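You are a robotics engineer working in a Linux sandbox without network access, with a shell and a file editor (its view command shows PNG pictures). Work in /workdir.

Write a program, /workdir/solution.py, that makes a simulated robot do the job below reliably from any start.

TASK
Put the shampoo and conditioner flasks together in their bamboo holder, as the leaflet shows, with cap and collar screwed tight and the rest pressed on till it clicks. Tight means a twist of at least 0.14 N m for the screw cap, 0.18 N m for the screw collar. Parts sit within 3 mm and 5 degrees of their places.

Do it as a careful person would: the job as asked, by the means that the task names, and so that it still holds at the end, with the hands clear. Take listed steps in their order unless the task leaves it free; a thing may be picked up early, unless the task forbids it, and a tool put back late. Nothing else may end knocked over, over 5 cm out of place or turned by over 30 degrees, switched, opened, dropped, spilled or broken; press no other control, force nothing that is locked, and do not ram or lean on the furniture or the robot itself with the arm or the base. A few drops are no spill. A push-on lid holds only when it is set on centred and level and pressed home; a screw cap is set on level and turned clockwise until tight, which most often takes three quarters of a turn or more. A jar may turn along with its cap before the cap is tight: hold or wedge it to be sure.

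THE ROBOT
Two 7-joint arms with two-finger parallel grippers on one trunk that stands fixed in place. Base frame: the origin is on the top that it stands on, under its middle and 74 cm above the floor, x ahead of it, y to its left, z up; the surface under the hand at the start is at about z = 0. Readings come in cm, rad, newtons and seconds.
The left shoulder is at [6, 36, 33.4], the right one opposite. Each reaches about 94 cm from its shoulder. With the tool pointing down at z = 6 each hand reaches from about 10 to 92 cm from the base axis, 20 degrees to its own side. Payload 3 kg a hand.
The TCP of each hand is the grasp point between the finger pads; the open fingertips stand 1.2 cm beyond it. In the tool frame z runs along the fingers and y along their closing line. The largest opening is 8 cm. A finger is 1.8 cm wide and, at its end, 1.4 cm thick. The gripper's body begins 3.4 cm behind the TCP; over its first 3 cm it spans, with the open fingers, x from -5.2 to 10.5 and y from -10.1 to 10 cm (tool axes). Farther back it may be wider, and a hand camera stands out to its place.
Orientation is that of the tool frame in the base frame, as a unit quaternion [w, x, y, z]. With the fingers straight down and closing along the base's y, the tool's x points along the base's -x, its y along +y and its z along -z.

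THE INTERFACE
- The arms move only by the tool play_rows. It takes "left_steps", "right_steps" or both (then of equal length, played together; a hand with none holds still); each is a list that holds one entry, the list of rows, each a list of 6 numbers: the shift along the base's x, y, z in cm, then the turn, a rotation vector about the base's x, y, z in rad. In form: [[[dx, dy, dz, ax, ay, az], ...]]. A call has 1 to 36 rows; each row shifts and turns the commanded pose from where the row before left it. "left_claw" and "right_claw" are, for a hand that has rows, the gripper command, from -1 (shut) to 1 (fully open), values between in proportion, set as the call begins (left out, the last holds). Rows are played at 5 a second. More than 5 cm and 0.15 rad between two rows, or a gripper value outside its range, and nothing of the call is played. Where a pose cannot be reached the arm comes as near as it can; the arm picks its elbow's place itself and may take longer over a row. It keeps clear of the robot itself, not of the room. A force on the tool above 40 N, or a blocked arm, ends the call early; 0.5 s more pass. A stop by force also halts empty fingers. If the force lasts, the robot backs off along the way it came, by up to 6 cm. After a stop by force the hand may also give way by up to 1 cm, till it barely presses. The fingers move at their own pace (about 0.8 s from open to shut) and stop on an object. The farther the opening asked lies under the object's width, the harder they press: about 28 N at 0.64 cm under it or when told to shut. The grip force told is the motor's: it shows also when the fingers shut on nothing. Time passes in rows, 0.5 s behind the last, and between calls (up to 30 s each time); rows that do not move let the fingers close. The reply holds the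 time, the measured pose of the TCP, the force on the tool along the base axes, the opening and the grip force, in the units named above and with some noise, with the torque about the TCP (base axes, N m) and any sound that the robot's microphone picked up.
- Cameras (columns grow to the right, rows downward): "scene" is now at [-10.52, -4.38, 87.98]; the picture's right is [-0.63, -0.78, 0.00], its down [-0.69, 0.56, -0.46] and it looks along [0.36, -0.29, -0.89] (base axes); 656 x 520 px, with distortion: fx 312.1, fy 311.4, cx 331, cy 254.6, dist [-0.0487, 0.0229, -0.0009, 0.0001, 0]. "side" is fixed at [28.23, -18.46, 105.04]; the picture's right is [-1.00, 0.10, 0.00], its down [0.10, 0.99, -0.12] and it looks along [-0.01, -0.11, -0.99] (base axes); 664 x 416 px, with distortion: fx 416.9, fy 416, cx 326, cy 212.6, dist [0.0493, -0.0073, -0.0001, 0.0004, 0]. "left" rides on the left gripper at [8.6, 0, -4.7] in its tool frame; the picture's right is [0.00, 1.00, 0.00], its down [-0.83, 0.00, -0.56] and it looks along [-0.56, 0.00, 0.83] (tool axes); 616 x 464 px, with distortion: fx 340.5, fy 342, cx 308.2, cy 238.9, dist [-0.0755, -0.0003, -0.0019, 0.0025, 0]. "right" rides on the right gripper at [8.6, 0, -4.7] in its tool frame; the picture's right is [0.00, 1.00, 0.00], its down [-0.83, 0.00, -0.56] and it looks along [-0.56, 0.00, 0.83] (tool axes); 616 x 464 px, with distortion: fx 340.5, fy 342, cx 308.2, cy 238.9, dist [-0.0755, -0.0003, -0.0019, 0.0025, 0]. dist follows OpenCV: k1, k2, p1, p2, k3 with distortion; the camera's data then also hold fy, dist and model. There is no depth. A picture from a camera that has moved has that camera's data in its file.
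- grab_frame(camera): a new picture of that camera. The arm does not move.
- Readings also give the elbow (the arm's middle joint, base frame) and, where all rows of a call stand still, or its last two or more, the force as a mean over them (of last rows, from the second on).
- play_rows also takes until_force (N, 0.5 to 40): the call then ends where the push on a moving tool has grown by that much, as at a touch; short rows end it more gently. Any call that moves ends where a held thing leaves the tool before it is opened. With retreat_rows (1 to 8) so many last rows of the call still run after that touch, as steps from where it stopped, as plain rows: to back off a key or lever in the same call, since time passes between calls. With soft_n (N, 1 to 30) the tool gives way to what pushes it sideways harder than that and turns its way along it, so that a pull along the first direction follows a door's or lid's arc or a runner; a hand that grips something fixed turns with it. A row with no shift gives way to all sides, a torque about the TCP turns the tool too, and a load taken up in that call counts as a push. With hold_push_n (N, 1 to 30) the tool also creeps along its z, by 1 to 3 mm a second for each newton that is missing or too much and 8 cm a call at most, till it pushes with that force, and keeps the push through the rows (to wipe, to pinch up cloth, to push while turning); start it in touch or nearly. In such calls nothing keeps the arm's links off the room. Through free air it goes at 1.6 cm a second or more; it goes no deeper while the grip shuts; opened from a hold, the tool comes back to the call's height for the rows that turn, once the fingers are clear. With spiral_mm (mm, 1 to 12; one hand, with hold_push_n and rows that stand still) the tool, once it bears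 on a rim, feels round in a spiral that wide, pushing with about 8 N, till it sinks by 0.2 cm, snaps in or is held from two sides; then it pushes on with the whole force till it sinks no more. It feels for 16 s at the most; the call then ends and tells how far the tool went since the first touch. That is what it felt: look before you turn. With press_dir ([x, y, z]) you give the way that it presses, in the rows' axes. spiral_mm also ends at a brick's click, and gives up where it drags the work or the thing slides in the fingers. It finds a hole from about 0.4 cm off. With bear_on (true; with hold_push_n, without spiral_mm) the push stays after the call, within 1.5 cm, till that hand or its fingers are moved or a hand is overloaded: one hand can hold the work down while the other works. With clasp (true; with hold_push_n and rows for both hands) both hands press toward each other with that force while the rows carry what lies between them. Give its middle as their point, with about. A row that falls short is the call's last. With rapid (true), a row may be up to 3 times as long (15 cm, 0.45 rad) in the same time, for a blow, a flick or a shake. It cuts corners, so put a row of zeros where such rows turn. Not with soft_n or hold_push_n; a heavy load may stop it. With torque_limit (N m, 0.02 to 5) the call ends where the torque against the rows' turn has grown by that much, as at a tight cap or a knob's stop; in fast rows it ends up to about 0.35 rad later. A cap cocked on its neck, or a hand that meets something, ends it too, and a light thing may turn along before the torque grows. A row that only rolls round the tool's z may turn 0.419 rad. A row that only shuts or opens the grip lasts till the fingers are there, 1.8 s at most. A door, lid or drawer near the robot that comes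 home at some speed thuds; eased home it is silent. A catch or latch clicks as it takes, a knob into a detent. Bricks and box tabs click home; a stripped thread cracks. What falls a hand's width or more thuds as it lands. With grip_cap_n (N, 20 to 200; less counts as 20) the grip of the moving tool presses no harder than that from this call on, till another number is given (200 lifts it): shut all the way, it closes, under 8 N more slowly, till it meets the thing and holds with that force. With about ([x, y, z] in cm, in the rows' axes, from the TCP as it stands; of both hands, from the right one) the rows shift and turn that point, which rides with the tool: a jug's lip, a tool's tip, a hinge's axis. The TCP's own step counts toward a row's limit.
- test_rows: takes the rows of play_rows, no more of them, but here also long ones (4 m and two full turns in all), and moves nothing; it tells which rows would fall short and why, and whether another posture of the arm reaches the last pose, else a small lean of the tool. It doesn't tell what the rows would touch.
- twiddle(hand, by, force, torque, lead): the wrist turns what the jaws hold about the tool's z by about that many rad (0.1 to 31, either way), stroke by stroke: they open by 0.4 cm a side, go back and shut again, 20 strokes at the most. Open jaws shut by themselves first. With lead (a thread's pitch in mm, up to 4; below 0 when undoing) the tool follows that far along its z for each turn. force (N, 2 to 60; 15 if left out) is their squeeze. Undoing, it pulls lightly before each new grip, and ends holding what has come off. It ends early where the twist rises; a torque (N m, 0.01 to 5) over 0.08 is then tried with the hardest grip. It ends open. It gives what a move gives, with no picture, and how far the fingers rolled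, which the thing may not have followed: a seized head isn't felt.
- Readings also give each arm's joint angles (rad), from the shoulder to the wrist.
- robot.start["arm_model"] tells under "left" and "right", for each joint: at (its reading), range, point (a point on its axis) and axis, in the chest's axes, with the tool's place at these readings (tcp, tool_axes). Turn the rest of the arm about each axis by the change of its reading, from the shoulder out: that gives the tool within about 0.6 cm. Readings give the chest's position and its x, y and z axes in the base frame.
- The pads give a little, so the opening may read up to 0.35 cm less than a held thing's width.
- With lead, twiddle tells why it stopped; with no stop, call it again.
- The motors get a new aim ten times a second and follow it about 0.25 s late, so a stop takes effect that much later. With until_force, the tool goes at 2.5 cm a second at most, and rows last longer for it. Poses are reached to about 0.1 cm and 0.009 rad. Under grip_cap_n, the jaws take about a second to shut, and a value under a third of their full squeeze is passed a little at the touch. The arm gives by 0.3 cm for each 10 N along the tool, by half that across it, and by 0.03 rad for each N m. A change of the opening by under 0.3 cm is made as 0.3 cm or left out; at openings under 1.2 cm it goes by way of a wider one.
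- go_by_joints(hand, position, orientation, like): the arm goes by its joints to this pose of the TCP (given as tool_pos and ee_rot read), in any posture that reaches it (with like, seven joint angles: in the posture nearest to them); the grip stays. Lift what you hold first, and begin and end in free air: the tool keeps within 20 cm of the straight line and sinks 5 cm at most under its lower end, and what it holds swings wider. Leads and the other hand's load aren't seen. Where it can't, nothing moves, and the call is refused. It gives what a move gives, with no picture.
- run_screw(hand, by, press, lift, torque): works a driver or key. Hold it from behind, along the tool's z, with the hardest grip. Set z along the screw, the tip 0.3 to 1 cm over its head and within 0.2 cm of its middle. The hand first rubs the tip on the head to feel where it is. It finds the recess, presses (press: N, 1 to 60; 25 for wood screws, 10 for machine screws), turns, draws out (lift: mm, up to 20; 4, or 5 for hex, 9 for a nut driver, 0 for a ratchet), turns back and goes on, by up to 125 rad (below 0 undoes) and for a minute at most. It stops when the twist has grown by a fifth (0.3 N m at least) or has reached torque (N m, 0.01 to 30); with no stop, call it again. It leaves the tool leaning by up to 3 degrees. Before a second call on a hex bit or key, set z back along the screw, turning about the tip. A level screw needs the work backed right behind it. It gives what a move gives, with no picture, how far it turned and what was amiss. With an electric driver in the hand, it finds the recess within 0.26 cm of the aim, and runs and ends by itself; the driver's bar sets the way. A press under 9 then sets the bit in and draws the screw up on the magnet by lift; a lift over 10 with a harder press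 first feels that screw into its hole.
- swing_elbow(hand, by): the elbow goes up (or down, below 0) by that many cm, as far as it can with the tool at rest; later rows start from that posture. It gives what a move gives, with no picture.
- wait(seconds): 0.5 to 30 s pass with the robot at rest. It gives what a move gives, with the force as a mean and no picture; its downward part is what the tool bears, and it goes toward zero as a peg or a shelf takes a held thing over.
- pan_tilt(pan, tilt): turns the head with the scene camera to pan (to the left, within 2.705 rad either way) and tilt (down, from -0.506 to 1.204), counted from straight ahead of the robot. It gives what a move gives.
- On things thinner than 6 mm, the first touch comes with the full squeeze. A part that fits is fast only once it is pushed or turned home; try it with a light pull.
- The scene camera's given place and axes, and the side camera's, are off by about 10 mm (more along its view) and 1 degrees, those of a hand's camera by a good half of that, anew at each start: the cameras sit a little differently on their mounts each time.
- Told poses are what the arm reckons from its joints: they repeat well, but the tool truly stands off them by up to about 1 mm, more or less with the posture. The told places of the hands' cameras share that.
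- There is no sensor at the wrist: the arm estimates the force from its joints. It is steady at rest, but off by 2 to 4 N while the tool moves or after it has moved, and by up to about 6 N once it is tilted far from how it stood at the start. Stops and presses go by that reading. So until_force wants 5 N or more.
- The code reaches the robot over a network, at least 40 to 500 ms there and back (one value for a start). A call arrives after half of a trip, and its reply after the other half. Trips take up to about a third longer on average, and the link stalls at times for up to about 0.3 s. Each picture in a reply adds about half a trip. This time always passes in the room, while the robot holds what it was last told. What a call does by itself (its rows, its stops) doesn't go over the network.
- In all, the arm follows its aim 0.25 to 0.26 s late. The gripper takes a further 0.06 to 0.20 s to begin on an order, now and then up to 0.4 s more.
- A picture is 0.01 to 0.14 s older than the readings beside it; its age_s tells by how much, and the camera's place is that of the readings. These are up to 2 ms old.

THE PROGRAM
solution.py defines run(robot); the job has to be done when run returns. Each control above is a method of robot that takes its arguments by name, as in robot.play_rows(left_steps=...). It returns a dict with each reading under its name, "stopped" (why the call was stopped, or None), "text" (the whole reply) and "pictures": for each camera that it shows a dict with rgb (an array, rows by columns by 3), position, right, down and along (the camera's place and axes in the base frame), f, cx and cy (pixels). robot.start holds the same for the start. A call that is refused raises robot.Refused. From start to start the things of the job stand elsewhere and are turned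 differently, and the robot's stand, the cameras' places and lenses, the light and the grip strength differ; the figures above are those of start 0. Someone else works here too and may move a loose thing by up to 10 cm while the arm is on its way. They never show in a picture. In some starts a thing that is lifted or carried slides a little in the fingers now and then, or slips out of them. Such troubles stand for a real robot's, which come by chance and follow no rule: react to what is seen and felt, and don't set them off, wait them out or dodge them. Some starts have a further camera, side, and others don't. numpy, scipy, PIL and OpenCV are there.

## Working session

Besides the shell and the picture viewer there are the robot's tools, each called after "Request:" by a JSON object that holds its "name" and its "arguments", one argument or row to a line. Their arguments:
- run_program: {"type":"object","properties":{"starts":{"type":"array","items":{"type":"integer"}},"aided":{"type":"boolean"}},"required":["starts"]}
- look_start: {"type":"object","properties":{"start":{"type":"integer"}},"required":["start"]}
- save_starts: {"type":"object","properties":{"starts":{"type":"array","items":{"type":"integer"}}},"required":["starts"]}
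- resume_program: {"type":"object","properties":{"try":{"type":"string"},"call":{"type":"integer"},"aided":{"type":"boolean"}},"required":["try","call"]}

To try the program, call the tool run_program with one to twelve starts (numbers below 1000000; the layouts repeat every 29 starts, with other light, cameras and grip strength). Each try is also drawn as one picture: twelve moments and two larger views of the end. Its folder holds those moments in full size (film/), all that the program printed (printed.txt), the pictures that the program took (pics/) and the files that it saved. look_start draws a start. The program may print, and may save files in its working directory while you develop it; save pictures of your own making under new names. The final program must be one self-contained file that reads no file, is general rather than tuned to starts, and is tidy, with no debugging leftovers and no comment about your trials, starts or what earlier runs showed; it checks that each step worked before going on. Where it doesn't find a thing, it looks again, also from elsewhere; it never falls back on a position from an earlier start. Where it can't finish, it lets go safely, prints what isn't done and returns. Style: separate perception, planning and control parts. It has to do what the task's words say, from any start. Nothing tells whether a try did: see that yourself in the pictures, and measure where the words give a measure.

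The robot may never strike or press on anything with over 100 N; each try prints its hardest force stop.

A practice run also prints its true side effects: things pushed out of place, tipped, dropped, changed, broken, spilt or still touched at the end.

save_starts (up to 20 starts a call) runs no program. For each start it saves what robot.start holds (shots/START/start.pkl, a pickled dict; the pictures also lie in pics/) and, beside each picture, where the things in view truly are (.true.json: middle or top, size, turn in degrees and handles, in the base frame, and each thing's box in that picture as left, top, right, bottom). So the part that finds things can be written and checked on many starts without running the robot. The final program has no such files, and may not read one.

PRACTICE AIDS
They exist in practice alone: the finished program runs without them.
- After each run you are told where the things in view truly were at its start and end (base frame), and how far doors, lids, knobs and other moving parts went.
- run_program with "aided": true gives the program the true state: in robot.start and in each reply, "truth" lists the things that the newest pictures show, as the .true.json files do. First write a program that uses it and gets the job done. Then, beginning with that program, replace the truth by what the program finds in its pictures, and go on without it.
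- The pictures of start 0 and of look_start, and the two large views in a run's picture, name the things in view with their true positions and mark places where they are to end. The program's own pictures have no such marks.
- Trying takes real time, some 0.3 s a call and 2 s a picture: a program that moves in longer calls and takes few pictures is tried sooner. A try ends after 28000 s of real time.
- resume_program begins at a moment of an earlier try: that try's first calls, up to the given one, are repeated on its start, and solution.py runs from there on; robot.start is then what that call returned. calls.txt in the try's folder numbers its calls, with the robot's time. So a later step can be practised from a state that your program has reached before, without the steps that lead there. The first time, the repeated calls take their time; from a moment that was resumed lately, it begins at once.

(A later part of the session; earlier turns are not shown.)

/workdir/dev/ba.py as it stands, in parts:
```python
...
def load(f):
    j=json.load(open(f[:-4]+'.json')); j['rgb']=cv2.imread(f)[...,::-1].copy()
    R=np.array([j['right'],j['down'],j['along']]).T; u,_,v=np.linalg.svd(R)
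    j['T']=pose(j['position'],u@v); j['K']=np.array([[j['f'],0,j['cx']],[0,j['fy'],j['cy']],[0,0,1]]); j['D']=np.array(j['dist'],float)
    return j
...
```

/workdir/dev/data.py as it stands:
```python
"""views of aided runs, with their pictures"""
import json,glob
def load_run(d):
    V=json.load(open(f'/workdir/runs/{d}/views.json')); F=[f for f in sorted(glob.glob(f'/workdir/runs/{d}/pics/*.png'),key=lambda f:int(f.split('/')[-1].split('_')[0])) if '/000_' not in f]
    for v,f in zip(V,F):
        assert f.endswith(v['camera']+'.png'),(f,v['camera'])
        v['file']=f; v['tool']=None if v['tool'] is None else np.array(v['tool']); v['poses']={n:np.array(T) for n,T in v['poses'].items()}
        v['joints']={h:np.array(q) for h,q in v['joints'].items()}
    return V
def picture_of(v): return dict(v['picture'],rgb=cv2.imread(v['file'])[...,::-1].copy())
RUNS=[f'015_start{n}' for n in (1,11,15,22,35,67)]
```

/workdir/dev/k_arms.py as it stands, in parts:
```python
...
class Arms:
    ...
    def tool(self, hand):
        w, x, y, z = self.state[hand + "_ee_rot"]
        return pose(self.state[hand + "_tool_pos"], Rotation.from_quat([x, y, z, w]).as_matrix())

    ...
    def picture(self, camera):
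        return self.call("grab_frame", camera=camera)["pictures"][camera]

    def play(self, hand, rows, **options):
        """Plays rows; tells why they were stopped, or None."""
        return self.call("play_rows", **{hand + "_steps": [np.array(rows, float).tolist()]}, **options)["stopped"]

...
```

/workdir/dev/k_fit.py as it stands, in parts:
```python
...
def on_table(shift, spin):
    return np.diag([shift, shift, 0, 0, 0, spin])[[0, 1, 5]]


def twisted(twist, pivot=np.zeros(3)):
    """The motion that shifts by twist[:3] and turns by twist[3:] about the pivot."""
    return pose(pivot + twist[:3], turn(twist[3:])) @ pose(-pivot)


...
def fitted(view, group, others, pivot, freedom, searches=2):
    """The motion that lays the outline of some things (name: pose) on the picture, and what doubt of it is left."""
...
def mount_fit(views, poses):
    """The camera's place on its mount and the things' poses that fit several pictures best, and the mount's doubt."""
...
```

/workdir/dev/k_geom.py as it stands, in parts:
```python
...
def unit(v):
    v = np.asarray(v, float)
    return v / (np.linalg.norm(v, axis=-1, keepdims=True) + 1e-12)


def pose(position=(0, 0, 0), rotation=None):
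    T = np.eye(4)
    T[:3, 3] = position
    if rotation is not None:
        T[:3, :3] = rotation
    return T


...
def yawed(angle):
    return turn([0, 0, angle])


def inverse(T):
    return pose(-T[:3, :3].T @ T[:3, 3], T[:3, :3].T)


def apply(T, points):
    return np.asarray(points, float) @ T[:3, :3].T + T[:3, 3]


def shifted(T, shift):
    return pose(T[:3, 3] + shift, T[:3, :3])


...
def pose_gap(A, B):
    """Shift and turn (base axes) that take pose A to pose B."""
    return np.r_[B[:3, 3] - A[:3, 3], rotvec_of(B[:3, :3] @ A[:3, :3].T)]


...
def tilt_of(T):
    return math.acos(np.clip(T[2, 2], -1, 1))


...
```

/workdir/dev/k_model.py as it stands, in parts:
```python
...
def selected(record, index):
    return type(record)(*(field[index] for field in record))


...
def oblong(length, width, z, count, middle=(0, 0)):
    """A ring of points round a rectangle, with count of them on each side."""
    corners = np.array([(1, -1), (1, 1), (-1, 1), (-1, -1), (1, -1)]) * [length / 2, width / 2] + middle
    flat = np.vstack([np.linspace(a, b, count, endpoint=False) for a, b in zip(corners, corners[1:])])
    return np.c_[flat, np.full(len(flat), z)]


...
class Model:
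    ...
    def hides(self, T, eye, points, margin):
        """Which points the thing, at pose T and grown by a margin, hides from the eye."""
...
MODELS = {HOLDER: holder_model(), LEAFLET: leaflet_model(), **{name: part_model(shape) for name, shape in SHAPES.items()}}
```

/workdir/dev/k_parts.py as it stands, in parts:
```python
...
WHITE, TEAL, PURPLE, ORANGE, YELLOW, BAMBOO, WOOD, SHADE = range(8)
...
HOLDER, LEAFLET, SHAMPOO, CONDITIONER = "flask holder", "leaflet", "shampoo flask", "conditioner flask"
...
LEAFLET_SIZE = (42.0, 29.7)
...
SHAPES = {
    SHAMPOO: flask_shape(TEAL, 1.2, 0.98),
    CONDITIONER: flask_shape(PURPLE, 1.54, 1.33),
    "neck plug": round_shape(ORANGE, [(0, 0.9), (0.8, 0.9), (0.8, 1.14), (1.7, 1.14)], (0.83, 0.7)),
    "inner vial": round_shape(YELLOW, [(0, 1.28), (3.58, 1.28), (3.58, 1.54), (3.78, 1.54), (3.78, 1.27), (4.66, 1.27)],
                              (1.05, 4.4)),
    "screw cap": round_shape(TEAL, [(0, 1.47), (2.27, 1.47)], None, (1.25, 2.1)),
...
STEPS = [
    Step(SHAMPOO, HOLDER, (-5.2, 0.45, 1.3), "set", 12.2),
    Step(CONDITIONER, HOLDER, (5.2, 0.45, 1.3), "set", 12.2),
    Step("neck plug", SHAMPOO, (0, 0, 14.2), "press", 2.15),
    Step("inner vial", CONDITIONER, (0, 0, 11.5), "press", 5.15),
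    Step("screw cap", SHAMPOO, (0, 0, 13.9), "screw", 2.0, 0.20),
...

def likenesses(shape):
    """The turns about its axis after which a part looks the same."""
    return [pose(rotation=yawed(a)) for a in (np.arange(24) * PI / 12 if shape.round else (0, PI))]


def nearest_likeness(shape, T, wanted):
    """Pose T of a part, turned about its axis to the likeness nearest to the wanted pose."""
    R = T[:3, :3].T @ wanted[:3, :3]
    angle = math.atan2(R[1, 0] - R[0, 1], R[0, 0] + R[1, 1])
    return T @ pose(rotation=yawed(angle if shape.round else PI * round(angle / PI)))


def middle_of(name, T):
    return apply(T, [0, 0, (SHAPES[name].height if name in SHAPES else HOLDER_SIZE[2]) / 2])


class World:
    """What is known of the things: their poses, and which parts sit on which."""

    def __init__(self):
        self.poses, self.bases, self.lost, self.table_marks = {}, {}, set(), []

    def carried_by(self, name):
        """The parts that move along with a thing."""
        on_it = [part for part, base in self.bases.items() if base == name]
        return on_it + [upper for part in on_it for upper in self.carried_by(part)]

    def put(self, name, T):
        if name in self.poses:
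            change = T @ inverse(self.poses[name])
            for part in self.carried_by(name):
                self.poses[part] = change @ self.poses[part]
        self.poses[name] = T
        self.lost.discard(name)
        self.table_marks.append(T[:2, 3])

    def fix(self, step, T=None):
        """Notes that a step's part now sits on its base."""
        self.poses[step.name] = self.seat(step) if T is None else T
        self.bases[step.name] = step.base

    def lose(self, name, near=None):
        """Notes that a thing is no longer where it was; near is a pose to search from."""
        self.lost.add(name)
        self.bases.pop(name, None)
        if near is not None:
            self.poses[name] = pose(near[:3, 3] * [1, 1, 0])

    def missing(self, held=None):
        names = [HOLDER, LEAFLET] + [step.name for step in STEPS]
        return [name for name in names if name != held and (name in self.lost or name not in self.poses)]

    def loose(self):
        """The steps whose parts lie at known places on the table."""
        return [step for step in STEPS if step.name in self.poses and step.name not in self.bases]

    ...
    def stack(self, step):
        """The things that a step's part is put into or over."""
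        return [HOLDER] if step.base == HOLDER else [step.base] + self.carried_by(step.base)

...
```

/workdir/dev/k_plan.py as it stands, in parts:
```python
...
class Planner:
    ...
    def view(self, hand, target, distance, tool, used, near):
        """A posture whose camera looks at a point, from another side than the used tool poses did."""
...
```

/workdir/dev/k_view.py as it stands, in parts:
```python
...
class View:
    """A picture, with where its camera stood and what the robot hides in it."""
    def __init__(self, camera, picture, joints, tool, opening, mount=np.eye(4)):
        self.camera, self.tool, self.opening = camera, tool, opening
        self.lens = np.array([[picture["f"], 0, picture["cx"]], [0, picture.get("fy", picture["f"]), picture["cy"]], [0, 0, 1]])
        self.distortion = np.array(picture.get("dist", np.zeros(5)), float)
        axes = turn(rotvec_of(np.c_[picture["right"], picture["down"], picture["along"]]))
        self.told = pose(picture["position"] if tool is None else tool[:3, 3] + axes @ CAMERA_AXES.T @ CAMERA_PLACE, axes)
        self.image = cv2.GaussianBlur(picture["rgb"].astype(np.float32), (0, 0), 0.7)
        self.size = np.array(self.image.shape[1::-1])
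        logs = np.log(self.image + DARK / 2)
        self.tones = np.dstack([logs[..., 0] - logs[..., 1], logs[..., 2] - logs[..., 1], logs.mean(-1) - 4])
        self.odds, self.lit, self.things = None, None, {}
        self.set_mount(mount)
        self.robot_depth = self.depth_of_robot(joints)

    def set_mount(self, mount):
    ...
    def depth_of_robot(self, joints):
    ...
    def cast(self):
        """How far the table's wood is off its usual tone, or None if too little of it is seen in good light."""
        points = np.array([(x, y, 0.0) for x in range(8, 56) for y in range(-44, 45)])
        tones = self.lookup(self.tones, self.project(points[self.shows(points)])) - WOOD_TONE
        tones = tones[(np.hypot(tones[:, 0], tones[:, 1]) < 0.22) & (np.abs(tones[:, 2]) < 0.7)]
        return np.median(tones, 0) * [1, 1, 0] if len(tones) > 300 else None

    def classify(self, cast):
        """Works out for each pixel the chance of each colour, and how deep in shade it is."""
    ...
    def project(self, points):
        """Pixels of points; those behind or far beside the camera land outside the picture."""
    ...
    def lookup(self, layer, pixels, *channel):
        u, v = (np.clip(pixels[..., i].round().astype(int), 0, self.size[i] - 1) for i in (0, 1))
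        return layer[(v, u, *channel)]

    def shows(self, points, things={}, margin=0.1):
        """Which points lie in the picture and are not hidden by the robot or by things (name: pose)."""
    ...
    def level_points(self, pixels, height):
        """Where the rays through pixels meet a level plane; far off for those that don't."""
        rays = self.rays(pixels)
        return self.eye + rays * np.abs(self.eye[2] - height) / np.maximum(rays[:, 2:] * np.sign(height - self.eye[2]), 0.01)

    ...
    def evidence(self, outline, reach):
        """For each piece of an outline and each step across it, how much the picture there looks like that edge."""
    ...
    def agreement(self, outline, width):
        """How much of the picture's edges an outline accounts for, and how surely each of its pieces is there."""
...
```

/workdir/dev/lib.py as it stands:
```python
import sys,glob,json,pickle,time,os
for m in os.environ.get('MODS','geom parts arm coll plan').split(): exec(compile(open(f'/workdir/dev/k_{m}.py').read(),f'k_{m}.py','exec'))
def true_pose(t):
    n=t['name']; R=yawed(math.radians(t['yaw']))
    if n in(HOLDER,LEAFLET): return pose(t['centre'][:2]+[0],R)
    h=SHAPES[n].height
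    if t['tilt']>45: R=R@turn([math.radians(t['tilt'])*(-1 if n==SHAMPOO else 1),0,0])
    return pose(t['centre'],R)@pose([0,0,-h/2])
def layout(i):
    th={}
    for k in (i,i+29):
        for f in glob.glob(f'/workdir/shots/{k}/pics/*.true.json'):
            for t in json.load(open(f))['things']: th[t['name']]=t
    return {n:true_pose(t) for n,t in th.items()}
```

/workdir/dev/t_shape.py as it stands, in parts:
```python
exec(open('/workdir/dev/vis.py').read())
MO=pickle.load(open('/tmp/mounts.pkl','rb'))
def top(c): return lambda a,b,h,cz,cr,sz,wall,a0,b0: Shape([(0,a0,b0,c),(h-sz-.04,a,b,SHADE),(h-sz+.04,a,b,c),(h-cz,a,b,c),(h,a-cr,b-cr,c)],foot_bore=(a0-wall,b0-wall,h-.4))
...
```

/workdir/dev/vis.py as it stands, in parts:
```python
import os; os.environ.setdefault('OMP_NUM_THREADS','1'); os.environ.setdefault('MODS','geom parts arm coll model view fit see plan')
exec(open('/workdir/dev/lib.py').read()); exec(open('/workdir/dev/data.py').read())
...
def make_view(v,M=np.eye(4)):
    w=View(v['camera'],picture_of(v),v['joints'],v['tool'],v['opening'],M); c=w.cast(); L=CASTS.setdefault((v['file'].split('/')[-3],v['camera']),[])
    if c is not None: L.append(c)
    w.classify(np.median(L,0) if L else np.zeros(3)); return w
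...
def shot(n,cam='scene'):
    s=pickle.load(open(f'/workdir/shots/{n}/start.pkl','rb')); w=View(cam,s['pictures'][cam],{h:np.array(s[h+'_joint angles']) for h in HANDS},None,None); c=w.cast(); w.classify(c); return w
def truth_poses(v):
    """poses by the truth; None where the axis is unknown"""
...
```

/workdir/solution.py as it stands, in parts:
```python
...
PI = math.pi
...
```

```bash
cd /workdir && cat > dev/k_see.py <<'EOF'


# --------------------------------------------------------------------------
# Perception: finding a thing in a picture
# --------------------------------------------------------------------------

WORK_AREA = np.array([(-15, -80), (90, 80)])

# seen: the share of the thing that is in view; fill: the share of that which has its colours;
# merit: about 1.5 where its colours and edges are all there, and under 0.5 for a chance match
Match = namedtuple("Match", "pose seen fill merit")


def unexplained(view, things):
    """The colour odds of a picture, without what the robot and the known things account for."""
    odds = view.odds * (view.fingers == 0)[..., None]
    odds[view.robot_mask, WHITE] = 0
    for name, T in things.items():
        model = MODELS[name]
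        for colour in range(WOOD) if name == LEAFLET else model.colours:
            points = LEAFLET_HULL if name == LEAFLET else model.patches.points[model.patches.colours == colour]
            mask, points = np.zeros(view.size[::-1], np.uint8), apply(T, points)
            view.fill(mask, points)
            grown = cv2.dilate(mask, np.ones((2 * min(12, int(0.6 * view.scale(points.mean(0)))) + 3,) * 2, np.uint8)) > 0
            for channel in (YELLOW, BAMBOO) if colour in (YELLOW, BAMBOO) else (colour,):
                odds[grown, channel] = 0
    return odds


def printed(view, odds):
    """Odds in which only paper with fine print counts as white."""
    light = view.tones[..., 2]
    busy = cv2.blur(np.minimum(np.abs(light - cv2.GaussianBlur(light, (0, 0), 2.5)), 0.12), (17, 17))
    odds = odds.copy()
    odds[..., WHITE] = np.clip((busy - 0.025) / 0.02, 0, 1) * (cv2.blur(odds[..., WOOD], (9, 9)) < 0.4)
    odds[view.robot_mask, WHITE] = 0.3
    return odds


def matched(view, name, T, others, odds=None):
    """How well a picture bears out that a thing is at a pose."""
    model, odds = MODELS[name], view.odds if odds is None else odds
    points, colours, scale = apply(T, model.patches.points), model.patches.colours, view.scale(apply(T, model.middle))
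    area = np.maximum(0, (unit(view.eye - points) * (model.patches.normals @ T[:3, :3].T)).sum(1))
    area[area > 0] *= ~model.hides(T, view.eye, points[area > 0], -0.03)
    pixels = view.project(points)
    seen = area * view.shows(points, others) * view.lookup(view.lit, pixels)
    shares = np.bincount(colours, seen)
    outline = view.outline({name: T}, others) if shares.max() > 2 else None
    if outline is None or (outline.colours < 0).sum() < 4:
        return Match(T, 0, 0, 0)
    fills = np.bincount(colours, seen * view.lookup(odds, pixels, colours)) / np.maximum(shares, 1e-6)
    fill = min(1, np.average(fills, weights=np.sqrt(shares) * (shares > 2)))
    rim = selected(outline, (outline.colours < 0).any(1))
    sharpness = min(1, 0.3 + 1.5 * np.average(view.evidence(rim, 1)[1].max(1), weights=rim.lengths))
    beyond = rim.pixels + rim.normals * np.where(rim.colours[:, :1] < 0, -1, 1) * (2.5 + 0.25 * scale)
    hull = cv2.convexHull(pixels.astype(np.float32))
    outside = rim.lengths * [cv2.pointPolygonTest(hull, (float(u), float(v)), False) < 0 for u, v in beyond]
    spill = min(1, view.lookup(odds, beyond, rim.colours.max(1)) @ outside / max(1, outside.sum()))
    accounted, found = view.agreement(outline, 0.6 + 0.025 * scale)
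    edges = (accounted - 0.3 * outline.lengths @ (1 - found)) / (2 * PI * model.radius * scale)
    return Match(T, seen.sum() / area.sum(), fill, fill * sharpness * (1 - 0.8 * spill) + edges)


def resting_poses(name):
    """For each way in which a thing can rest at the origin, its poses turned this way and that."""
    if name not in SHAPES:
        return [[pose(rotation=yawed(k * PI / 12)) for k in range(24)]]
    shape = SHAPES[name]
    turns = [range(24) if 0 < rest.tilt < PI else range(1 if shape.round else 12) for rest in shape.rests]
    return [[pose(rotation=yawed(k * PI / 12)) @ rest.pose for k in ks] for rest, ks in zip(shape.rests, turns)]


def key_colour(name):
    return MODELS[name].colours[-1 if name in (SHAMPOO, CONDITIONER) else 0]


def seeds(view, name, odds):
    """Pixels in the middle of patches of a thing's colour that are not too broad for it."""
    model = MODELS[name]
    mask = (cv2.GaussianBlur(odds[..., key_colour(name)], (0, 0), 1.0) > 0.5).astype(np.uint8)
    depth = cv2.distanceTransform(mask, cv2.DIST_L2, 3)
    rows, columns = np.nonzero((depth > 1.3) & (depth == cv2.dilate(depth, np.ones((7, 7), np.uint8))))
    pixels, found = np.c_[columns, rows][np.argsort(-depth[rows, columns])], []
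    for pixel, point in zip(pixels, view.level_points(pixels, min(model.middle[2], view.eye[2] / 2)) if len(pixels) else ()):
        size, breadth = model.radius * view.scale(point), depth[pixel[1], pixel[0]]
        if (WORK_AREA[0] < point[:2]).all() and (point[:2] < WORK_AREA[1]).all() and 0.04 * size < breadth < 1.1 * size:
            if all(np.linalg.norm(pixel - other) > 0.7 * size for other in found):
                found.append(pixel)
    return found[:12]


def guess_at(view, name, odds, seed, rest):
    """The place near a pixel where a thing in a resting pose matches the colours best: (score, pose)."""
    model = MODELS[name]
    patches = selected(model.patches, slice(200))
    anchor = apply(rest, patches.points[patches.colours == key_colour(name)].mean(0))
    place = view.level_points([seed], anchor[2])[0]
    points = apply(rest, patches.points) + place - anchor
    area = (unit(view.eye - points) * (patches.normals @ rest[:3, :3].T)).sum(1)
    pixels, front, size = view.project(points), area > 0.15, model.radius * view.scale(place)
    if front.sum() < 10:
        return 0, rest
    weights = area[front] / np.sqrt(np.bincount(patches.colours[front], area[front]))[patches.colours[front]]
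    hull = cv2.convexHull(pixels.astype(np.float32))[:, 0]
    lengths = np.r_[0, np.cumsum(np.linalg.norm(np.roll(hull, -1, 0) - hull, axis=1))]
    halo = np.c_[[np.interp(np.arange(24) / 24, lengths / lengths[-1], np.r_[hull[:, i], hull[0, i]]) for i in (0, 1)]].T
    halo += unit(halo - halo.mean(0)) * (2 + 0.18 * size)
    shifts = np.stack(np.meshgrid(*[np.linspace(-0.75, 0.75, 11)] * 2), -1).reshape(-1, 2) * size
    scores = view.lookup(odds, pixels[front] + shifts[:, None], patches.colours[front]) @ weights / weights.sum()
    scores -= 0.7 * view.lookup(odds, halo + shifts[:, None], model.colours[0]).mean(1)
    return scores.max(), shifted(rest, view.level_points([seed + shifts[scores.argmax()]], anchor[2])[0] - anchor)


def rivals(view, name, odds, seed):
    """The likeliest poses of a thing near a pixel, some for each way in which it can rest: (score, pose)."""
    found = []
    for poses in resting_poses(name):
        ranked, kept = sorted((guess_at(view, name, odds, seed, rest) for rest in poses), key=lambda guess: -guess[0]), []
        for score, T in ranked:
            if score > ranked[0][0] - 0.15 and all(np.linalg.norm(pose_gap(T, other)[3:]) > 0.4 for _, other in kept):
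                kept.append((score, T))
        found += kept[:4]
    return sorted(found, key=lambda guess: -guess[0])


def detections(view, name, others, riders={}):
    """Poses at which a picture may show a thing at rest on the table, the best first. riders: what sits on it, and where."""
    odds, found = unexplained(view, others), []
    odds = printed(view, odds) if name == LEAFLET else odds
    places = sorted((rivals(view, name, odds, seed) for seed in seeds(view, name, odds)), key=lambda guesses: -guesses[0][0])
    for guesses in places[:4]:
        for tried, (score, T) in enumerate(guesses):
            if score < max(0.3, guesses[0][0] - 0.3) or (tried == 4 and max(match.merit for match in found[-4:]) < 0.3):
                break
            about = {**others, **{rider: T @ X for rider, X in riders.items()}}
            T = fitted(view, {name: T}, about, middle_of(name, T), on_table(0.15 + MODELS[name].radius / 10, 0.15))[0] @ T
            found.append(matched(view, name, T, about, odds))
    return sorted(found, key=lambda match: -match.merit)
EOF
python3 - <<'EOF'
p='/workdir/dev/k_view.py'; s=open(p).read()
s=s.replace("        self.robot_depth = self.depth_of_robot(joints)\n","        self.robot_depth = self.depth_of_robot(joints)[:self.size[1], :self.size[0]]\n        self.robot_mask = np.isfinite(self.robot_depth)\n")
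open(p,'w').write(s)
p='/workdir/dev/k_model.py'; s=open(p).read()
s=s.rstrip()+"\nLEAFLET_HULL = np.vstack([MODELS[LEAFLET].patches.points, oblong(LEAFLET_SIZE[0], 26, 0, 8, (0, 3.5))])\n"
open(p,'w').write(s)
EOF
cat > dev/t_det.py <<'EOF'
exec(open('/workdir/dev/vis.py').read())
def show(name,w,P,others={}):
    r=[m for m in detections(w,name,others) if m.seen>.5]
    if not r: return None,'NONE'
    g=pose_gap(P[name],r[0].pose); ok=np.linalg.norm(g[:2])<5 and abs(g[5])<.15
    wrong=[m.merit for m in r if np.linalg.norm(pose_gap(P[name],m.pose)[:2])>6 or abs(pose_gap(P[name],m.pose)[5])>.3]
    return r[0].pose,f"{g[[0,1,5]].round(2)} s{r[0].seen:.2f} f{r[0].fill:.2f} m{r[0].merit:.2f} wrong {max(wrong,default=-9):.2f} {'' if ok else 'BAD'}"
for n in range(31):
    w=shot(n); P=layout(n%29); T,a=show(LEAFLET,w,P); H,b=show(HOLDER,w,P,{} if T is None else {LEAFLET:T}); print(n,a,'|',b)
EOF
time python3 dev/t_det.py
```

```text
0 [ 0.79  0.09 -0.01] s0.72 f0.98 m0.86 wrong 0.53  | [ 0.8  -0.18 -0.01] s1.00 f0.68 m1.74 wrong 1.05 
1 [0.97 0.48 0.02] s0.80 f1.00 m1.06 wrong 0.93  | [ 1.56 -0.15  0.01] s1.00 f0.66 m1.80 wrong 0.83 
2 [-3.08  1.32 -0.  ] s1.00 f0.99 m0.97 wrong 0.52  | [-2.74  1.37 -0.01] s0.53 f0.79 m1.28 wrong 0.66 
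3 [-2.62 -0.36 -0.01] s0.98 f0.99 m0.99 wrong 0.16  | [-2.33 -0.06 -0.  ] s1.00 f0.67 m1.66 wrong 1.09 
4 [-1.43 -1.05 -0.01] s0.81 f1.00 m1.04 wrong 0.91  | [-1.18 -1.23 -0.  ] s1.00 f0.57 m1.21 wrong 0.67 
5 [ 0.62 -1.97  0.  ] s0.96 f0.99 m1.05 wrong 0.55  | [ 0.97 -2.32  0.  ] s1.00 f0.67 m1.53 wrong 0.65 
6 [-0.28 -0.12 -0.  ] s0.95 f0.98 m0.84 wrong 0.38  | [ 0.05 -0.86  0.01] s1.00 f0.68 m1.78 wrong 0.78 
7 [-0.34  1.11 -0.01] s0.93 f0.97 m0.81 wrong 0.46  | [-0.01  0.39 -0.01] s1.00 f0.65 m1.68 wrong 0.69 
8 [-0.67 -1.8  -0.01] s0.97 f1.00 m0.97 wrong 0.61  | [-0.49 -1.15 -0.02] s1.00 f0.63 m1.82 wrong 1.06 
9 [-0.88 -0.49  0.03] s1.00 f0.98 m0.74 wrong 0.54  | [-0.43  0.07  0.  ] s1.00 f0.67 m1.48 wrong 0.85 
10 [ 1.17  2.24 -0.01] s0.98 f0.96 m0.81 wrong 0.70  | [1.4  1.16 0.02] s1.00 f0.71 m1.60 wrong 1.05 
11 [-2.78  2.58  0.01] s0.94 f0.99 m0.97 wrong 0.39  | [-2.34  9.82  1.72] s0.89 f0.20 m-0.39 wrong -0.39 BAD
12 [-1.73 -0.02  0.01] s0.96 f0.99 m1.01 wrong 0.17  | [-1.63 -0.22  0.  ] s1.00 f0.69 m2.01 wrong 0.69 
13 [-1.93 -0.99  0.  ] s0.90 f1.00 m1.08 wrong 0.86  | [-1.79 -0.92 -0.  ] s1.00 f0.74 m1.86 wrong 1.12 
14 [ 0.02  0.99 -0.  ] s0.91 f0.98 m0.83 wrong 0.32  | [0.45 0.36 0.02] s1.00 f0.71 m1.87 wrong 1.07 
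15 [-0.31 -2.5  -0.04] s0.91 f1.00 m1.00 wrong 0.25  | [-0.38 -1.98 -0.03] s1.00 f0.65 m1.77 wrong 1.19 
16 [1.55 1.03 0.01] s0.93 f0.98 m1.00 wrong 0.22  | [ 1.39  1.32 -0.01] s1.00 f0.69 m1.82 wrong 0.63 
17 [ 0.79 -0.39 -0.01] s0.72 f0.98 m0.89 wrong 0.45  | [ 0.89 -1.    0.01] s1.00 f0.69 m1.68 wrong 1.12 
18 [-0.25 -0.31  0.02] s1.00 f0.99 m0.97 wrong 0.55  | [-0.07  0.17  0.01] s1.00 f0.68 m1.63 wrong 0.95 
19 [ 0.79  2.36 -0.01] s0.89 f0.98 m0.90 wrong 0.29  | [0.95 1.33 0.01] s1.00 f0.68 m1.34 wrong 1.03 
20 [ 1.69 -0.92 -0.01] s0.89 f1.00 m0.92 wrong 0.43  | [ 1.88  0.48 -0.01] s1.00 f0.62 m1.46 wrong 0.86 
21 [-0.6   0.81  0.01] s0.73 f0.96 m1.12 wrong 0.56  | [-0.78  0.63 -0.  ] s1.00 f0.59 m1.42 wrong 1.04 
22 [0.45 0.61 0.  ] s0.97 f1.00 m1.03 wrong 0.40  | [0.2  0.34 0.01] s1.00 f0.64 m1.74 wrong 0.80 
23 [ 0.59  1.84 -0.01] s0.96 f0.99 m1.02 wrong 0.38  | [0.25 1.46 0.02] s1.00 f0.70 m1.88 wrong 0.87 
24 [-0.45 -0.04 -0.02] s0.87 f0.99 m0.95 wrong 0.37  | [-0.42 -0.29 -0.  ] s1.00 f0.58 m1.23 wrong 0.83 
25 [-0.06 -1.6  -0.  ] s0.98 f0.98 m0.89 wrong 0.33  | [ 0.16 -1.85 -0.01] s1.00 f0.67 m1.93 wrong 0.56 
26 [ 3.6  -0.26  0.01] s0.87 f0.98 m0.88 wrong 0.46  | [ 1.94  0.69 -0.02] s1.00 f0.70 m1.28 wrong 0.46 
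27 [ 2.67 -1.94 -0.03] s0.90 f0.98 m0.85 wrong 0.25  | [ 2.71 -0.4  -0.02] s1.00 f0.60 m1.19 wrong 0.70 
28 [-0.06 -0.02  0.01] s0.94 f0.99 m1.07 wrong 0.62  | [-0.01  0.08 -0.01] s1.00 f0.69 m1.86 wrong 0.96 
29 [-0.86  2.35  0.01] s0.83 f0.98 m1.07 wrong 0.35  | [-0.68  2.31 -0.01] s1.00 f0.61 m1.62 wrong 0.97 
30 [ 1.65  1.   -0.02] s0.85 f0.98 m0.84 wrong 0.62  | [1.55 0.24 0.  ] s1.00 f0.68 m1.57 wrong 0.74 
real	0m20.059s
user	0m19.877s
sys	0m0.160s
```

```bash
cd /workdir && cat > dev/k_eyes.py <<'EOF'


# --------------------------------------------------------------------------
# Perception: keeping what is known of the things up to date
# --------------------------------------------------------------------------

FOUND = 0.95        # least merit of a thing that is newly found
PRESENT = 0.6       # least merit of one that is where it was expected
MOVED = 1.5         # a thing this far off its place has been moved


class Eyes:
    def __init__(self, world):
        self.world, self.mounts, self.casts = world, {}, {}
        self.vouched = set()    # things that were missed in one picture, and then found at the same place

    def view(self, camera, picture, joints, tool, opening):
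        view = View(camera, picture, joints, tool, opening, self.mounts.get(camera, np.eye(4)))
        casts = self.casts.setdefault(camera, [])
        casts += [cast for cast in [view.cast()] if cast is not None]
        view.classify(np.median(casts, 0) if casts else np.zeros(3))
        view.things = self.standing()
        return view

    def standing(self, *without):
        """The poses of the things whose places are known."""
        gone = [*self.world.lost, *without]
        gone += [part for name in gone for part in self.world.carried_by(name)]
        return {name: T for name, T in self.world.poses.items() if name not in gone}

    def riders(self, name):
        return {part: inverse(self.world.poses[name]) @ self.world.poses[part] for part in self.world.carried_by(name)}

    def error(self, view, T):
        """How far off a place may be that is read from this picture."""
        distance = np.linalg.norm(T[:3, 3] - view.eye)
        return 0.05 + 0.005 * distance if view.camera in self.mounts else 0.4 + 0.018 * distance

    def calibrate(self, views):
        """Finds how a hand's camera sits on its mount from pictures of the holder; tells whether that worked."""
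        things = {name: self.world.poses[name] for name in [HOLDER] + self.world.carried_by(HOLDER)}
        mount, poses, doubt = mount_fit(views, things) if len(views) > 2 else (None, None, MOUNT_DOUBT)
        good = (doubt < MOUNT_DOUBT / 6).all() and sum(
            matched(view, HOLDER, poses[HOLDER], self.standing(HOLDER)).merit > PRESENT for view in views) > 2
        if good:
            self.mounts[views[0].camera] = mount
            self.world.put(HOLDER, poses[HOLDER], 0.15)
            for view in views:
                self.review(view)
        return good

    # ---- things on the table

    def search(self, view, name):
        """The best match of a thing anywhere on the table, if it is good enough."""
        least, seen = (0.7 * FOUND, 0.5) if name == LEAFLET else (FOUND, 0.5 if name == HOLDER else 0.7)
        found = detections(view, name, self.standing(name), self.riders(name))
        return next((match for match in found if match.merit > least and match.seen > seen), None)

    def discover(self, view, names):
        """Looks for things whose places are not known, the big ones first; lists those that it finds."""
        found = []
        for name in sorted(names, key=lambda name: -MODELS[name].radius):
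            match = self.search(view, name)
            if match is not None:
                if name in self.world.lost and apart(name, match.pose, self.world.poses[name]) < MOVED:
                    self.vouched.add(name)
                self.world.put(name, match.pose, self.error(view, match.pose))
                found.append(name)
        view.things = self.standing()
        return found

    def tracked(self, view, name, T, freedom, pivot=None):
        """The match of a thing, with what sits on it, near a pose."""
        group = {name: T, **{part: T @ X for part, X in self.riders(name).items()}}
        others = self.standing(name)
        motion = fitted(view, group, others, middle_of(name, T) if pivot is None else pivot, freedom)[0]
        return matched(view, name, motion @ T, {**others, **{part: motion @ X for part, X in group.items() if part != name}})

    def check(self, view, name, wanted, strict):
        """Looks whether a thing is still at its place; one that is wanted is measured afresh."""
        T, doubt = self.world.poses[name], self.world.doubts[name]
        if not wanted and not view.shows(apply(T, MODELS[name].patches.points[:40]), self.standing(name)).mean() > 0.4:
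            return True
        slack = math.hypot(doubt, self.error(view, T)) + (0.3 if wanted else 0.1)
        match = self.tracked(view, name, T, on_table(slack, min(0.15, slack / MODELS[name].radius)))
        absent = match.merit < PRESENT and (strict or (match.seen > 0.7 and match.fill < 0.2 and view.scale(T[:3, 3]) > 6))
        closer = self.error(view, T) < 0.8 * doubt and match.seen > 0.7
        rival = self.search(view, name) if absent or strict or (closer and match.merit < 1.5 * FOUND) else None
        if rival is not None and rival.merit > match.merit + 0.15:
            self.vouched.discard(name)
            self.world.put(name, rival.pose, self.error(view, rival.pose))
            return apart(name, rival.pose, T) < MOVED + 2 * doubt
        if absent and name not in self.vouched:
            self.world.lose(name)
            return False
        if match.merit > PRESENT and (wanted or closer):
            self.world.put(name, match.pose, self.error(view, T))
        return True

    def refine_leaflet(self, view):
        T, doubt = self.world.poses[LEAFLET], self.world.doubts[LEAFLET]
        if doubt > 0.6 and view.camera in self.mounts:
            motion, left = fitted(view, {LEAFLET: T}, self.standing(LEAFLET), T[:3, 3], on_table(doubt, doubt / 80))
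            outline = view.outline({LEAFLET: motion @ T}, self.standing(LEAFLET))
            if left.max() < 0.25 and np.average(view.agreement(outline, 1.2)[1], weights=outline.lengths) > 0.5:
                self.world.put(LEAFLET, motion @ T, 0.5)

    def review(self, view, subject=None, held=None, strict=False):
        """Checks the things against a picture and measures the subject; lists those that are not where they were.
        With strict, the subject counts as gone unless the picture shows it."""
        names = [HOLDER] + [step.name for step in self.world.loose() if step.name != held]
        moved = [name for name in sorted(names, key=lambda name: -MODELS[name].radius) if name in self.standing()
                 and not self.check(view, name, name == subject, strict and name == subject)]
        if subject in self.world.bases and HOLDER not in self.world.lost:
            self.measure_flask(view, subject)
        self.refine_leaflet(view)
        self.discover(view, [name for name in self.world.missing(held) if name not in moved])
        return moved

    # ---- things in the hand and on their seats

    def measure_flask(self, view, name):
        """Measures a flask that stands in the holder, where it has a little play."""
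        seat = self.world.seat(step_of(name))
        seat = seat if name not in self.world.poses else nearest_likeness(SHAPES[name], seat, self.world.poses[name])
        match = self.tracked(view, name, seat, np.diag([0.15, 0.15, 0.04, 0.01, 0.01, 0.02]), seat[:3, 3])
        if match.merit > PRESENT / 2:
            self.world.put(name, match.pose)
        return match

    def locate_held(self, view, name):
        """The pose of the part in the fingers, between which it may have slid or turned; None if it is not made out."""
        T, (x, y, z) = self.world.poses[name], view.tool[:3, :3].T
        twist = 0.1 * abs(T[:3, 0] @ y) + 0.01
        freedom = np.array([[*0.3 * x, 0, 0, 0], [*0.05 * y, 0, 0, 0], [*0.3 * z, 0, 0, 0],
                            [0, 0, 0, *0.1 * y], [0, 0, 0, *0.015 * np.cross(y, T[:3, 2])], [0, 0, 0, *twist * T[:3, 2]]])
        match = self.tracked(view, name, T, freedom, view.tool[:3, 3])
        return match

    def rise_on_seat(self, view, step):
        """How far a part stands above its place on its base; None if the picture does not show it there."""
        pass
EOF
python3 - <<'EOF'
p='/workdir/dev/k_parts.py'; s=open(p).read()
s=s.replace('''def likenesses(shape):''','''def step_of(name):
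    return next(step for step in STEPS if step.name == name)


def likenesses(shape):''')
s=s.replace('''class World:
    """What is known of the things: their poses, and which parts sit on which."""

    def __init__(self):
        self.poses, self.bases, self.lost, self.table_marks = {}, {}, set(), []
''','''def apart(name, A, B):
    """How far a thing's points lie apart, roughly, between two of its poses."""
    A = nearest_likeness(SHAPES[name], A, B) if name in SHAPES else A
    return np.linalg.norm(middle_of(name, A) - middle_of(name, B)) + 3 * np.linalg.norm(pose_gap(A, B)[3:])


class World:
    """What is known of the things: their poses, how far off these may be, and which parts sit on which."""

    def __init__(self):
        self.poses, self.doubts, self.bases, self.lost, self.table_marks = {}, {}, {}, set(), []
''')
s=s.replace("    def put(self, name, T):","    def put(self, name, T, doubt=0.5):")
s=s.replace("        self.poses[name] = T\n        self.lost.discard","        self.poses[name], self.doubts[name] = T, doubt\n        self.lost.discard")
open(p,'w').write(s)
p='/workdir/dev/vis.py'; s=open(p).read()
s=s.replace("fit see plan","fit see eyes plan"); open(p,'w').write(s)
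EOF
cat > dev/t_ask.py <<'EOF'
"""the measurements that the job asks for, against the truth"""
exec(open('/workdir/dev/vis.py').read())
MO=pickle.load(open('/tmp/mounts.pkl','rb')); rg=np.random.default_rng(1); rows=[]
for d in RUNS[int(sys.argv[1])::2]:
    for i,v in enumerate(load_run(d)):
        if (d,v['camera']) not in MO: continue
        A=[tuple(a) for a in v['asked'] if a[0] in('held','review') and a[1]]
        if not A: continue
        w=make_view(v,MO[d,v['camera']]); P=truth_poses(v); W=World(); W.poses=dict(v['poses']); W.bases=dict(v['bases']); W.doubts={n:.2 for n in W.poses}; E=Eyes(W); E.mounts[v['camera']]=0
        for n in v['truth']:
            if n in MODELS and n not in P and n!=v['held']: W.lost.add(n)
        for n,T in P.items():
            if n not in W.bases and n!=v['held']: W.put(n,T,.2)
        for kind,n in sorted(A):
            if n not in P: continue
            t=time.time(); c=np.array(v['truth'][n]['centre'])
            if kind=='held':
                m=E.locate_held(w,n); W.poses[n]=m.pose; e=w.tool[:3,:3].T@(middle_of(n,m.pose)-c); extra=math.degrees(tilt_of(m.pose))-v['truth'][n]['tilt']
            elif n in W.bases:
                kind='flask'; E.check(w,HOLDER,False,False); m=E.measure_flask(w,n); e=w.tool[:3,:3].T@(middle_of(n,m.pose)-c); extra=math.degrees(tilt_of(m.pose))-v['truth'][n]['tilt']
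            else:
                near=np.linalg.norm(middle_of(n,P[n])-w.tool[:3,3])<MODELS[n].radius*.8+2; kind='close' if near else 'appr'
                T=twisted(rg.normal(0,1,3)@on_table(.1 if near else .3,.03),c)@P[n]; m=E.tracked(w,n,T,on_table(.5,min(.15,.5/MODELS[n].radius))); e=w.tool[:3,:3].T@(middle_of(n,m.pose)-c)
                extra=0 if n in SHAPES and SHAPES[n].round and tilt_of(T)<.1 else math.degrees(pose_gap(P[n],m.pose)[5])
            rows.append((kind,n,d,i,e,extra,m.seen,m.fill,m.merit,time.time()-t,m.pose,w.tool[2,2]))
pickle.dump(rows,open(f'/tmp/ask{sys.argv[1]}.pkl','wb'))
EOF
cat > /tmp/d.py <<'EOF'
import pickle,numpy as np
np.set_printoptions(precision=2,suppress=True,linewidth=190)
R=pickle.load(open('/tmp/ask0.pkl','rb'))+pickle.load(open('/tmp/ask1.pkl','rb'))
for k in sorted({r[:2] for r in R}):
    A=[r for r in R if r[:2]==k]; E=np.array([r[4] for r in A])
    print(f'{k[0]:6}{k[1]:18}{len(A):3} med',np.median(E,0),'max',abs(E).max(0),'ang',np.percentile([abs(r[5]) for r in A],[50,100]).round(1),'seen',np.percentile([r[6] for r in A],[0,50]),'fill',np.percentile([r[7] for r in A],[0]),'merit',np.percentile([r[8] for r in A],[0,20,50]))
EOF
time (python3 dev/t_ask.py 0 & python3 dev/t_ask.py 1; wait); python3 /tmp/d.py
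```

```text
appr  conditioner flask   7 med [-0.06 -0.02  0.08] max [0.15 0.08 0.21] ang [0.4 0.7] seen [0.91 1.  ] fill [0.8] merit [0.98 1.24 1.29]
appr  flask holder       14 med [-0.01 -0.01  0.  ] max [0.12 0.11 0.05] ang [0.2 0.6] seen [0.1  0.34] fill [0.76] merit [1.14 1.22 1.37]
appr  inner vial         16 med [-0.01 -0.    0.07] max [0.22 0.11 0.13] ang [0. 0.] seen [0.84 0.97] fill [0.84] merit [1.58 1.69 1.81]
appr  neck plug          12 med [-0.01 -0.03  0.05] max [0.25 0.09 0.07] ang [0. 0.] seen [0.76 0.92] fill [0.88] merit [1.89 2.   2.07]
appr  nozzle insert       8 med [-0.05 -0.04  0.03] max [0.11 0.09 0.03] ang [0. 0.] seen [0.99 1.  ] fill [0.97] merit [1.63 1.65 1.77]
appr  oval compartment   12 med [-0.02 -0.03  0.  ] max [0.11 0.14 0.07] ang [0.4 2.3] seen [0.85 1.  ] fill [0.86] merit [1.32 1.63 1.8 ]
appr  screw cap           7 med [ 0.05 -0.    0.06] max [0.08 0.18 0.07] ang [0. 0.] seen [0.84 0.96] fill [0.95] merit [1.68 1.73 1.8 ]
appr  screw collar        9 med [-0.01 -0.    0.05] max [0.19 0.04 0.15] ang [0. 0.] seen [0.59 0.72] fill [0.91] merit [2.02 2.07 2.14]
appr  shampoo flask       7 med [-0.01  0.02  0.09] max [0.07 0.06 0.12] ang [0.3 1.1] seen [0.96 0.99] fill [0.83] merit [1.1  1.11 1.29]
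appr  short flask top     7 med [-0.   -0.04 -0.01] max [0.15 0.15 0.03] ang [0.7 1.1] seen [0.3  0.99] fill [0.94] merit [0.95 1.48 1.57]
appr  tall flask top      9 med [ 0.   -0.02 -0.  ] max [0.09 0.09 0.03] ang [0.6 2.7] seen [0.93 1.  ] fill [0.96] merit [1.22 1.53 1.65]
close conditioner flask   7 med [-0.08 -0.03  0.09] max [0.13 0.1  0.12] ang [0.2 1.3] seen [0.72 0.82] fill [0.73] merit [0.81 1.21 1.27]
close flask holder        1 med [-0.03 -0.1  -0.  ] max [0.03 0.1  0.  ] ang [0.4 0.4] seen [0.36 0.36] fill [0.73] merit [1.08 1.08 1.08]
close inner vial         11 med [-0.04  0.01  0.07] max [0.48 0.09 0.2 ] ang [0. 0.] seen [0.86 0.92] fill [0.88] merit [1.03 1.51 1.59]
close neck plug          10 med [-0.03  0.01  0.05] max [0.21 0.08 0.06] ang [0. 0.] seen [0.   0.81] fill [0.] merit [0.   1.54 1.7 ]
close nozzle insert       7 med [-0.12 -0.01  0.03] max [0.2  0.07 0.03] ang [0. 0.] seen [0.95 1.  ] fill [0.85] merit [1.18 1.39 1.55]
close oval compartment    8 med [-0.02 -0.01  0.  ] max [0.14 0.12 0.04] ang [0.8 4.9] seen [0.62 0.79] fill [0.83] merit [0.97 1.27 1.43]
close screw cap           6 med [ 0.08 -0.03  0.06] max [0.24 0.12 0.07] ang [0. 0.] seen [0.66 0.88] fill [0.84] merit [1.3  1.43 1.55]
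close screw collar        7 med [0.04 0.01 0.05] max [0.35 0.07 0.14] ang [0. 0.] seen [0.48 0.6 ] fill [0.64] merit [1.21 1.33 1.54]
close shampoo flask       7 med [-0.08  0.01  0.09] max [0.16 0.04 0.11] ang [0.2 0.7] seen [0.86 0.88] fill [0.67] merit [0.79 0.84 1.11]
close short flask top     4 med [-0.03 -0.03 -0.02] max [0.1  0.11 0.06] ang [2.5 4.8] seen [0.7  0.72] fill [0.92] merit [1.04 1.07 1.21]
close tall flask top      6 med [-0.09  0.02  0.  ] max [0.25 0.27 0.07] ang [0.8 7.8] seen [0.37 0.74] fill [0.64] merit [0.34 0.74 1.06]
flask conditioner flask  27 med [-0.04 -0.02  0.08] max [0.15 0.2  0.19] ang [0.4 0.8] seen [0.   0.73] fill [0.] merit [0.   1.03 1.17]
flask shampoo flask      19 med [-0.03 -0.    0.08] max [0.3  0.11 0.16] ang [0.2 0.9] seen [0.   0.78] fill [0.] merit [0.   0.29 1.27]
held  conditioner flask   6 med [-0.06  0.    0.  ] max [0.09 0.15 0.07] ang [0.5 1.4] seen [0.61 0.79] fill [0.6] merit [0.83 0.85 1.04]
held  inner vial         12 med [-0.17  0.02  0.11] max [0.35 0.13 0.26] ang [0.4 2.2] seen [0.76 0.82] fill [0.87] merit [1.05 1.27 1.44]
held  neck plug           8 med [-0.24  0.01  0.13] max [0.31 0.09 0.16] ang [0.2 1.3] seen [0.66 0.73] fill [0.84] merit [1.46 1.65 1.68]
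held  nozzle insert       8 med [-0.03 -0.02 -0.07] max [0.12 0.1  0.09] ang [1.5 2.5] seen [0.54 0.63] fill [0.79] merit [0.69 0.7  1.06]
held  oval compartment    9 med [-0.03 -0.04  0.  ] max [0.12 0.14 0.11] ang [0.4 2.3] seen [0.59 0.71] fill [0.73] merit [0.48 0.97 1.28]
held  screw cap           6 med [ 0.03  0.02 -0.02] max [0.12 0.03 0.08] ang [2.2 2.6] seen [0.85 0.93] fill [0.95] merit [1.48 1.6  1.61]
held  screw collar        6 med [ 0.03 -0.02 -0.03] max [0.08 0.11 0.13] ang [0.8 2. ] seen [0.73 0.77] fill [0.87] merit [1.61 1.64 1.73]
held  shampoo flask       6 med [-0.03 -0.01 -0.  ] max [0.1  0.1  0.11] ang [0.2 0.8] seen [0.77 0.83] fill [0.73] merit [0.97 0.98 1.15]
held  short flask top     4 med [ 0.08 -0.05 -0.  ] max [0.19 0.1  0.06] ang [1.5 1.8] seen [0.69 0.77] fill [0.91] merit [1.44 1.48 1.51]
held  tall flask top      6 med [-0.07 -0.01 -0.01] max [0.19 0.14 0.23] ang [0.8 1.8] seen [0.67 0.72] fill [0.98] merit [1.14 1.27 1.31]
real	0m27.541s
user	0m47.036s
sys	0m0.451s
```

```bash
cd /workdir && python3 - <<'EOF'
p='/workdir/dev/k_parts.py'; s=open(p).read()
s=s.replace("[(0, 0.9), (0.8, 0.9), (0.8, 1.14), (1.7, 1.14)], (0.83, 0.7))","[(0, 0.88), (0.8, 0.88), (0.8, 1.115), (1.7, 1.115)], (0.815, 0.7))")
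s=s.replace("[(0, 1.28), (3.58, 1.28), (3.58, 1.54), (3.78, 1.54), (3.78, 1.27), (4.66, 1.27)],\n                              (1.05, 4.4))","[(0, 1.26), (3.6, 1.26), (3.6, 1.52), (3.8, 1.52), (3.8, 1.25), (4.66, 1.25)],\n                              (1.035, 4.4))")
open(p,'w').write(s)
p='/workdir/dev/k_eyes.py'; s=open(p).read()
a=s.index("    def rise_on_seat")
s=s[:a]+'''    def rise_on_seat(self, view, step):
        """How far a part stands above its place on its base; None if the picture does not show it there."""
        world, name = self.world, step.name
        del world.bases[name]
        self.check(view, HOLDER, step.base == HOLDER, False)
        if step.base != HOLDER:
            self.measure_flask(view, step.base)
        world.fix(step)
        seat, play = world.seat(step), 0.15 if step.base == HOLDER else 0.06
        match = self.tracked(view, name, seat, np.diag([play, play, 0.6, 0.03, 0.03, 0.03]))
        return match, (middle_of(name, match.pose) - middle_of(name, seat))[2]
'''
open(p,'w').write(s)
p='/workdir/dev/t_ask.py'; s=open(p).read()
s=s.replace("in('held','review')","in('held','review','rise')").replace("            elif n in W.bases:","""            elif kind=='rise':
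                st=step_of(n); m,z=E.rise_on_seat(w,st); true=sum(v['truth'][n]['foot_top_z'])/2-(st.seat[2]+(0 if st.base==HOLDER else 1.3)+SHAPES[n].height/2); e=np.array([z,true,z-true]); extra=math.degrees(tilt_of(m.pose))-v['truth'][n]['tilt']
            elif n in W.bases:""")
open(p,'w').write(s)
EOF
time (python3 dev/t_ask.py 0 & python3 dev/t_ask.py 1; wait); python3 /tmp/d.py | grep -E "^(rise|held  (inner|neck))"; python3 - <<'EOF'
import pickle,numpy as np
np.set_printoptions(precision=2,suppress=True,linewidth=190)
R=pickle.load(open('/tmp/ask0.pkl','rb'))+pickle.load(open('/tmp/ask1.pkl','rb'))
for n in sorted({r[1] for r in R if r[0]=='rise'}): print(n,' '.join(f'{r[4][0]:.2f}/{r[4][1]:.2f}' for r in R if r[:2]==('rise',n)))
for n in('inner vial','neck plug','tall flask top'): print(n,[(r[2][9:],round(r[4][0],2).item()) for r in R if r[:2]==('held',n)])
EOF
```

```text
held  inner vial         12 med [-0.08  0.02  0.04] max [0.26 0.13 0.21] ang [0.4 3.2] seen [0.75 0.81] fill [0.89] merit [1.01 1.28 1.42]
held  neck plug           8 med [-0.15  0.01  0.07] max [0.21 0.09 0.09] ang [0.4 0.9] seen [0.66 0.73] fill [0.86] merit [1.49 1.66 1.69]
rise  conditioner flask   6 med [0.04 0.04 0.  ] max [0.08 0.04 0.06] ang [0.4 0.7] seen [0.88 0.98] fill [0.71] merit [0.99 1.11 1.13]
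rise  inner vial         12 med [0.07 0.02 0.05] max [0.21 0.02 0.19] ang [1.3 2.3] seen [0.48 0.56] fill [0.82] merit [1.37 1.48 1.6 ]
rise  neck plug           6 med [0.03 0.   0.03] max [0.17 0.1  0.07] ang [0.5 0.8] seen [0.75 0.78] fill [0.91] merit [1.64 1.66 1.69]
rise  nozzle insert       5 med [0.1  0.03 0.07] max [0.15 0.03 0.12] ang [0.6 1.1] seen [0.96 0.98] fill [0.96] merit [1.09 1.22 1.27]
rise  oval compartment    4 med [0.09 0.04 0.  ] max [0.3  0.14 0.26] ang [0.8 1.3] seen [1. 1.] fill [0.96] merit [0.83 1.04 1.27]
rise  screw cap           5 med [-0.13  0.02 -0.15] max [0.22 0.02 0.23] ang [1.3 3. ] seen [0.98 1.  ] fill [1.] merit [1.69 1.75 1.77]
rise  screw collar        4 med [-0.19 -0.   -0.19] max [0.22 0.   0.22] ang [3.3 3.8] seen [0.52 0.53] fill [0.94] merit [1.54 1.6  1.66]
rise  shampoo flask       6 med [-0.03  0.04 -0.07] max [0.14 0.04 0.1 ] ang [0.2 0.5] seen [0.91 0.96] fill [0.72] merit [1.05 1.07 1.2 ]
rise  short flask top     3 med [ 0.01 -0.02  0.02] max [0.08 0.02 0.07] ang [1.6 1.8] seen [1. 1.] fill [0.46] merit [1.57 1.6  1.64]
rise  tall flask top      3 med [-0.03  0.04 -0.06] max [0.08 0.04 0.12] ang [0.3 0.5] seen [1. 1.] fill [0.99] merit [1.46 1.58 1.75]
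conditioner flask 0.08/0.04 -0.02/0.04 0.06/0.04 0.03/0.04 0.07/0.04 -0.01/0.04
inner vial 0.13/0.02 -0.16/0.02 0.12/0.02 0.14/0.02 0.01/0.02 -0.04/0.02 0.03/0.02 0.04/0.02 0.01/0.02 0.09/0.02 0.21/0.02 0.09/0.02
neck plug 0.04/0.00 0.04/0.00 -0.01/0.00 -0.04/0.00 0.03/0.00 0.17/0.10
nozzle insert 0.15/0.03 0.10/0.03 0.15/0.03 0.10/0.03 0.09/0.03
oval compartment 0.03/0.04 0.16/0.14 0.03/0.04 0.30/0.04
screw cap -0.13/0.02 -0.13/0.02 -0.05/0.02 -0.22/0.02 -0.16/0.02
screw collar -0.19/-0.00 -0.19/-0.00 -0.19/-0.00 -0.22/-0.00
shampoo flask -0.05/0.04 0.09/0.04 -0.03/0.04 -0.05/0.04 -0.03/0.04 0.14/0.04
short flask top 0.04/-0.02 -0.08/-0.02 0.01/-0.02
tall flask top -0.03/0.04 0.00/0.04 -0.08/0.04
inner vial [('1', -0.01), ('1', -0.01), ('15', -0.26), ('35', -0.1), ('35', -0.06), ('11', -0.07), ('11', -0.02), ('22', -0.1), ('22', -0.14), ('22', -0.22), ('67', 0.03), ('67', -0.14)]
neck plug [('1', -0.15), ('15', -0.16), ('15', -0.21), ('35', -0.16), ('11', -0.15), ('22', -0.05), ('22', -0.12), ('67', -0.09)]
tall flask top [('1', -0.11), ('35', -0.02), ('35', -0.08), ('11', -0.19), ('11', -0.13), ('11', 0.09)]
real	0m47.071s
user	1m20.571s
sys	0m0.410s
```

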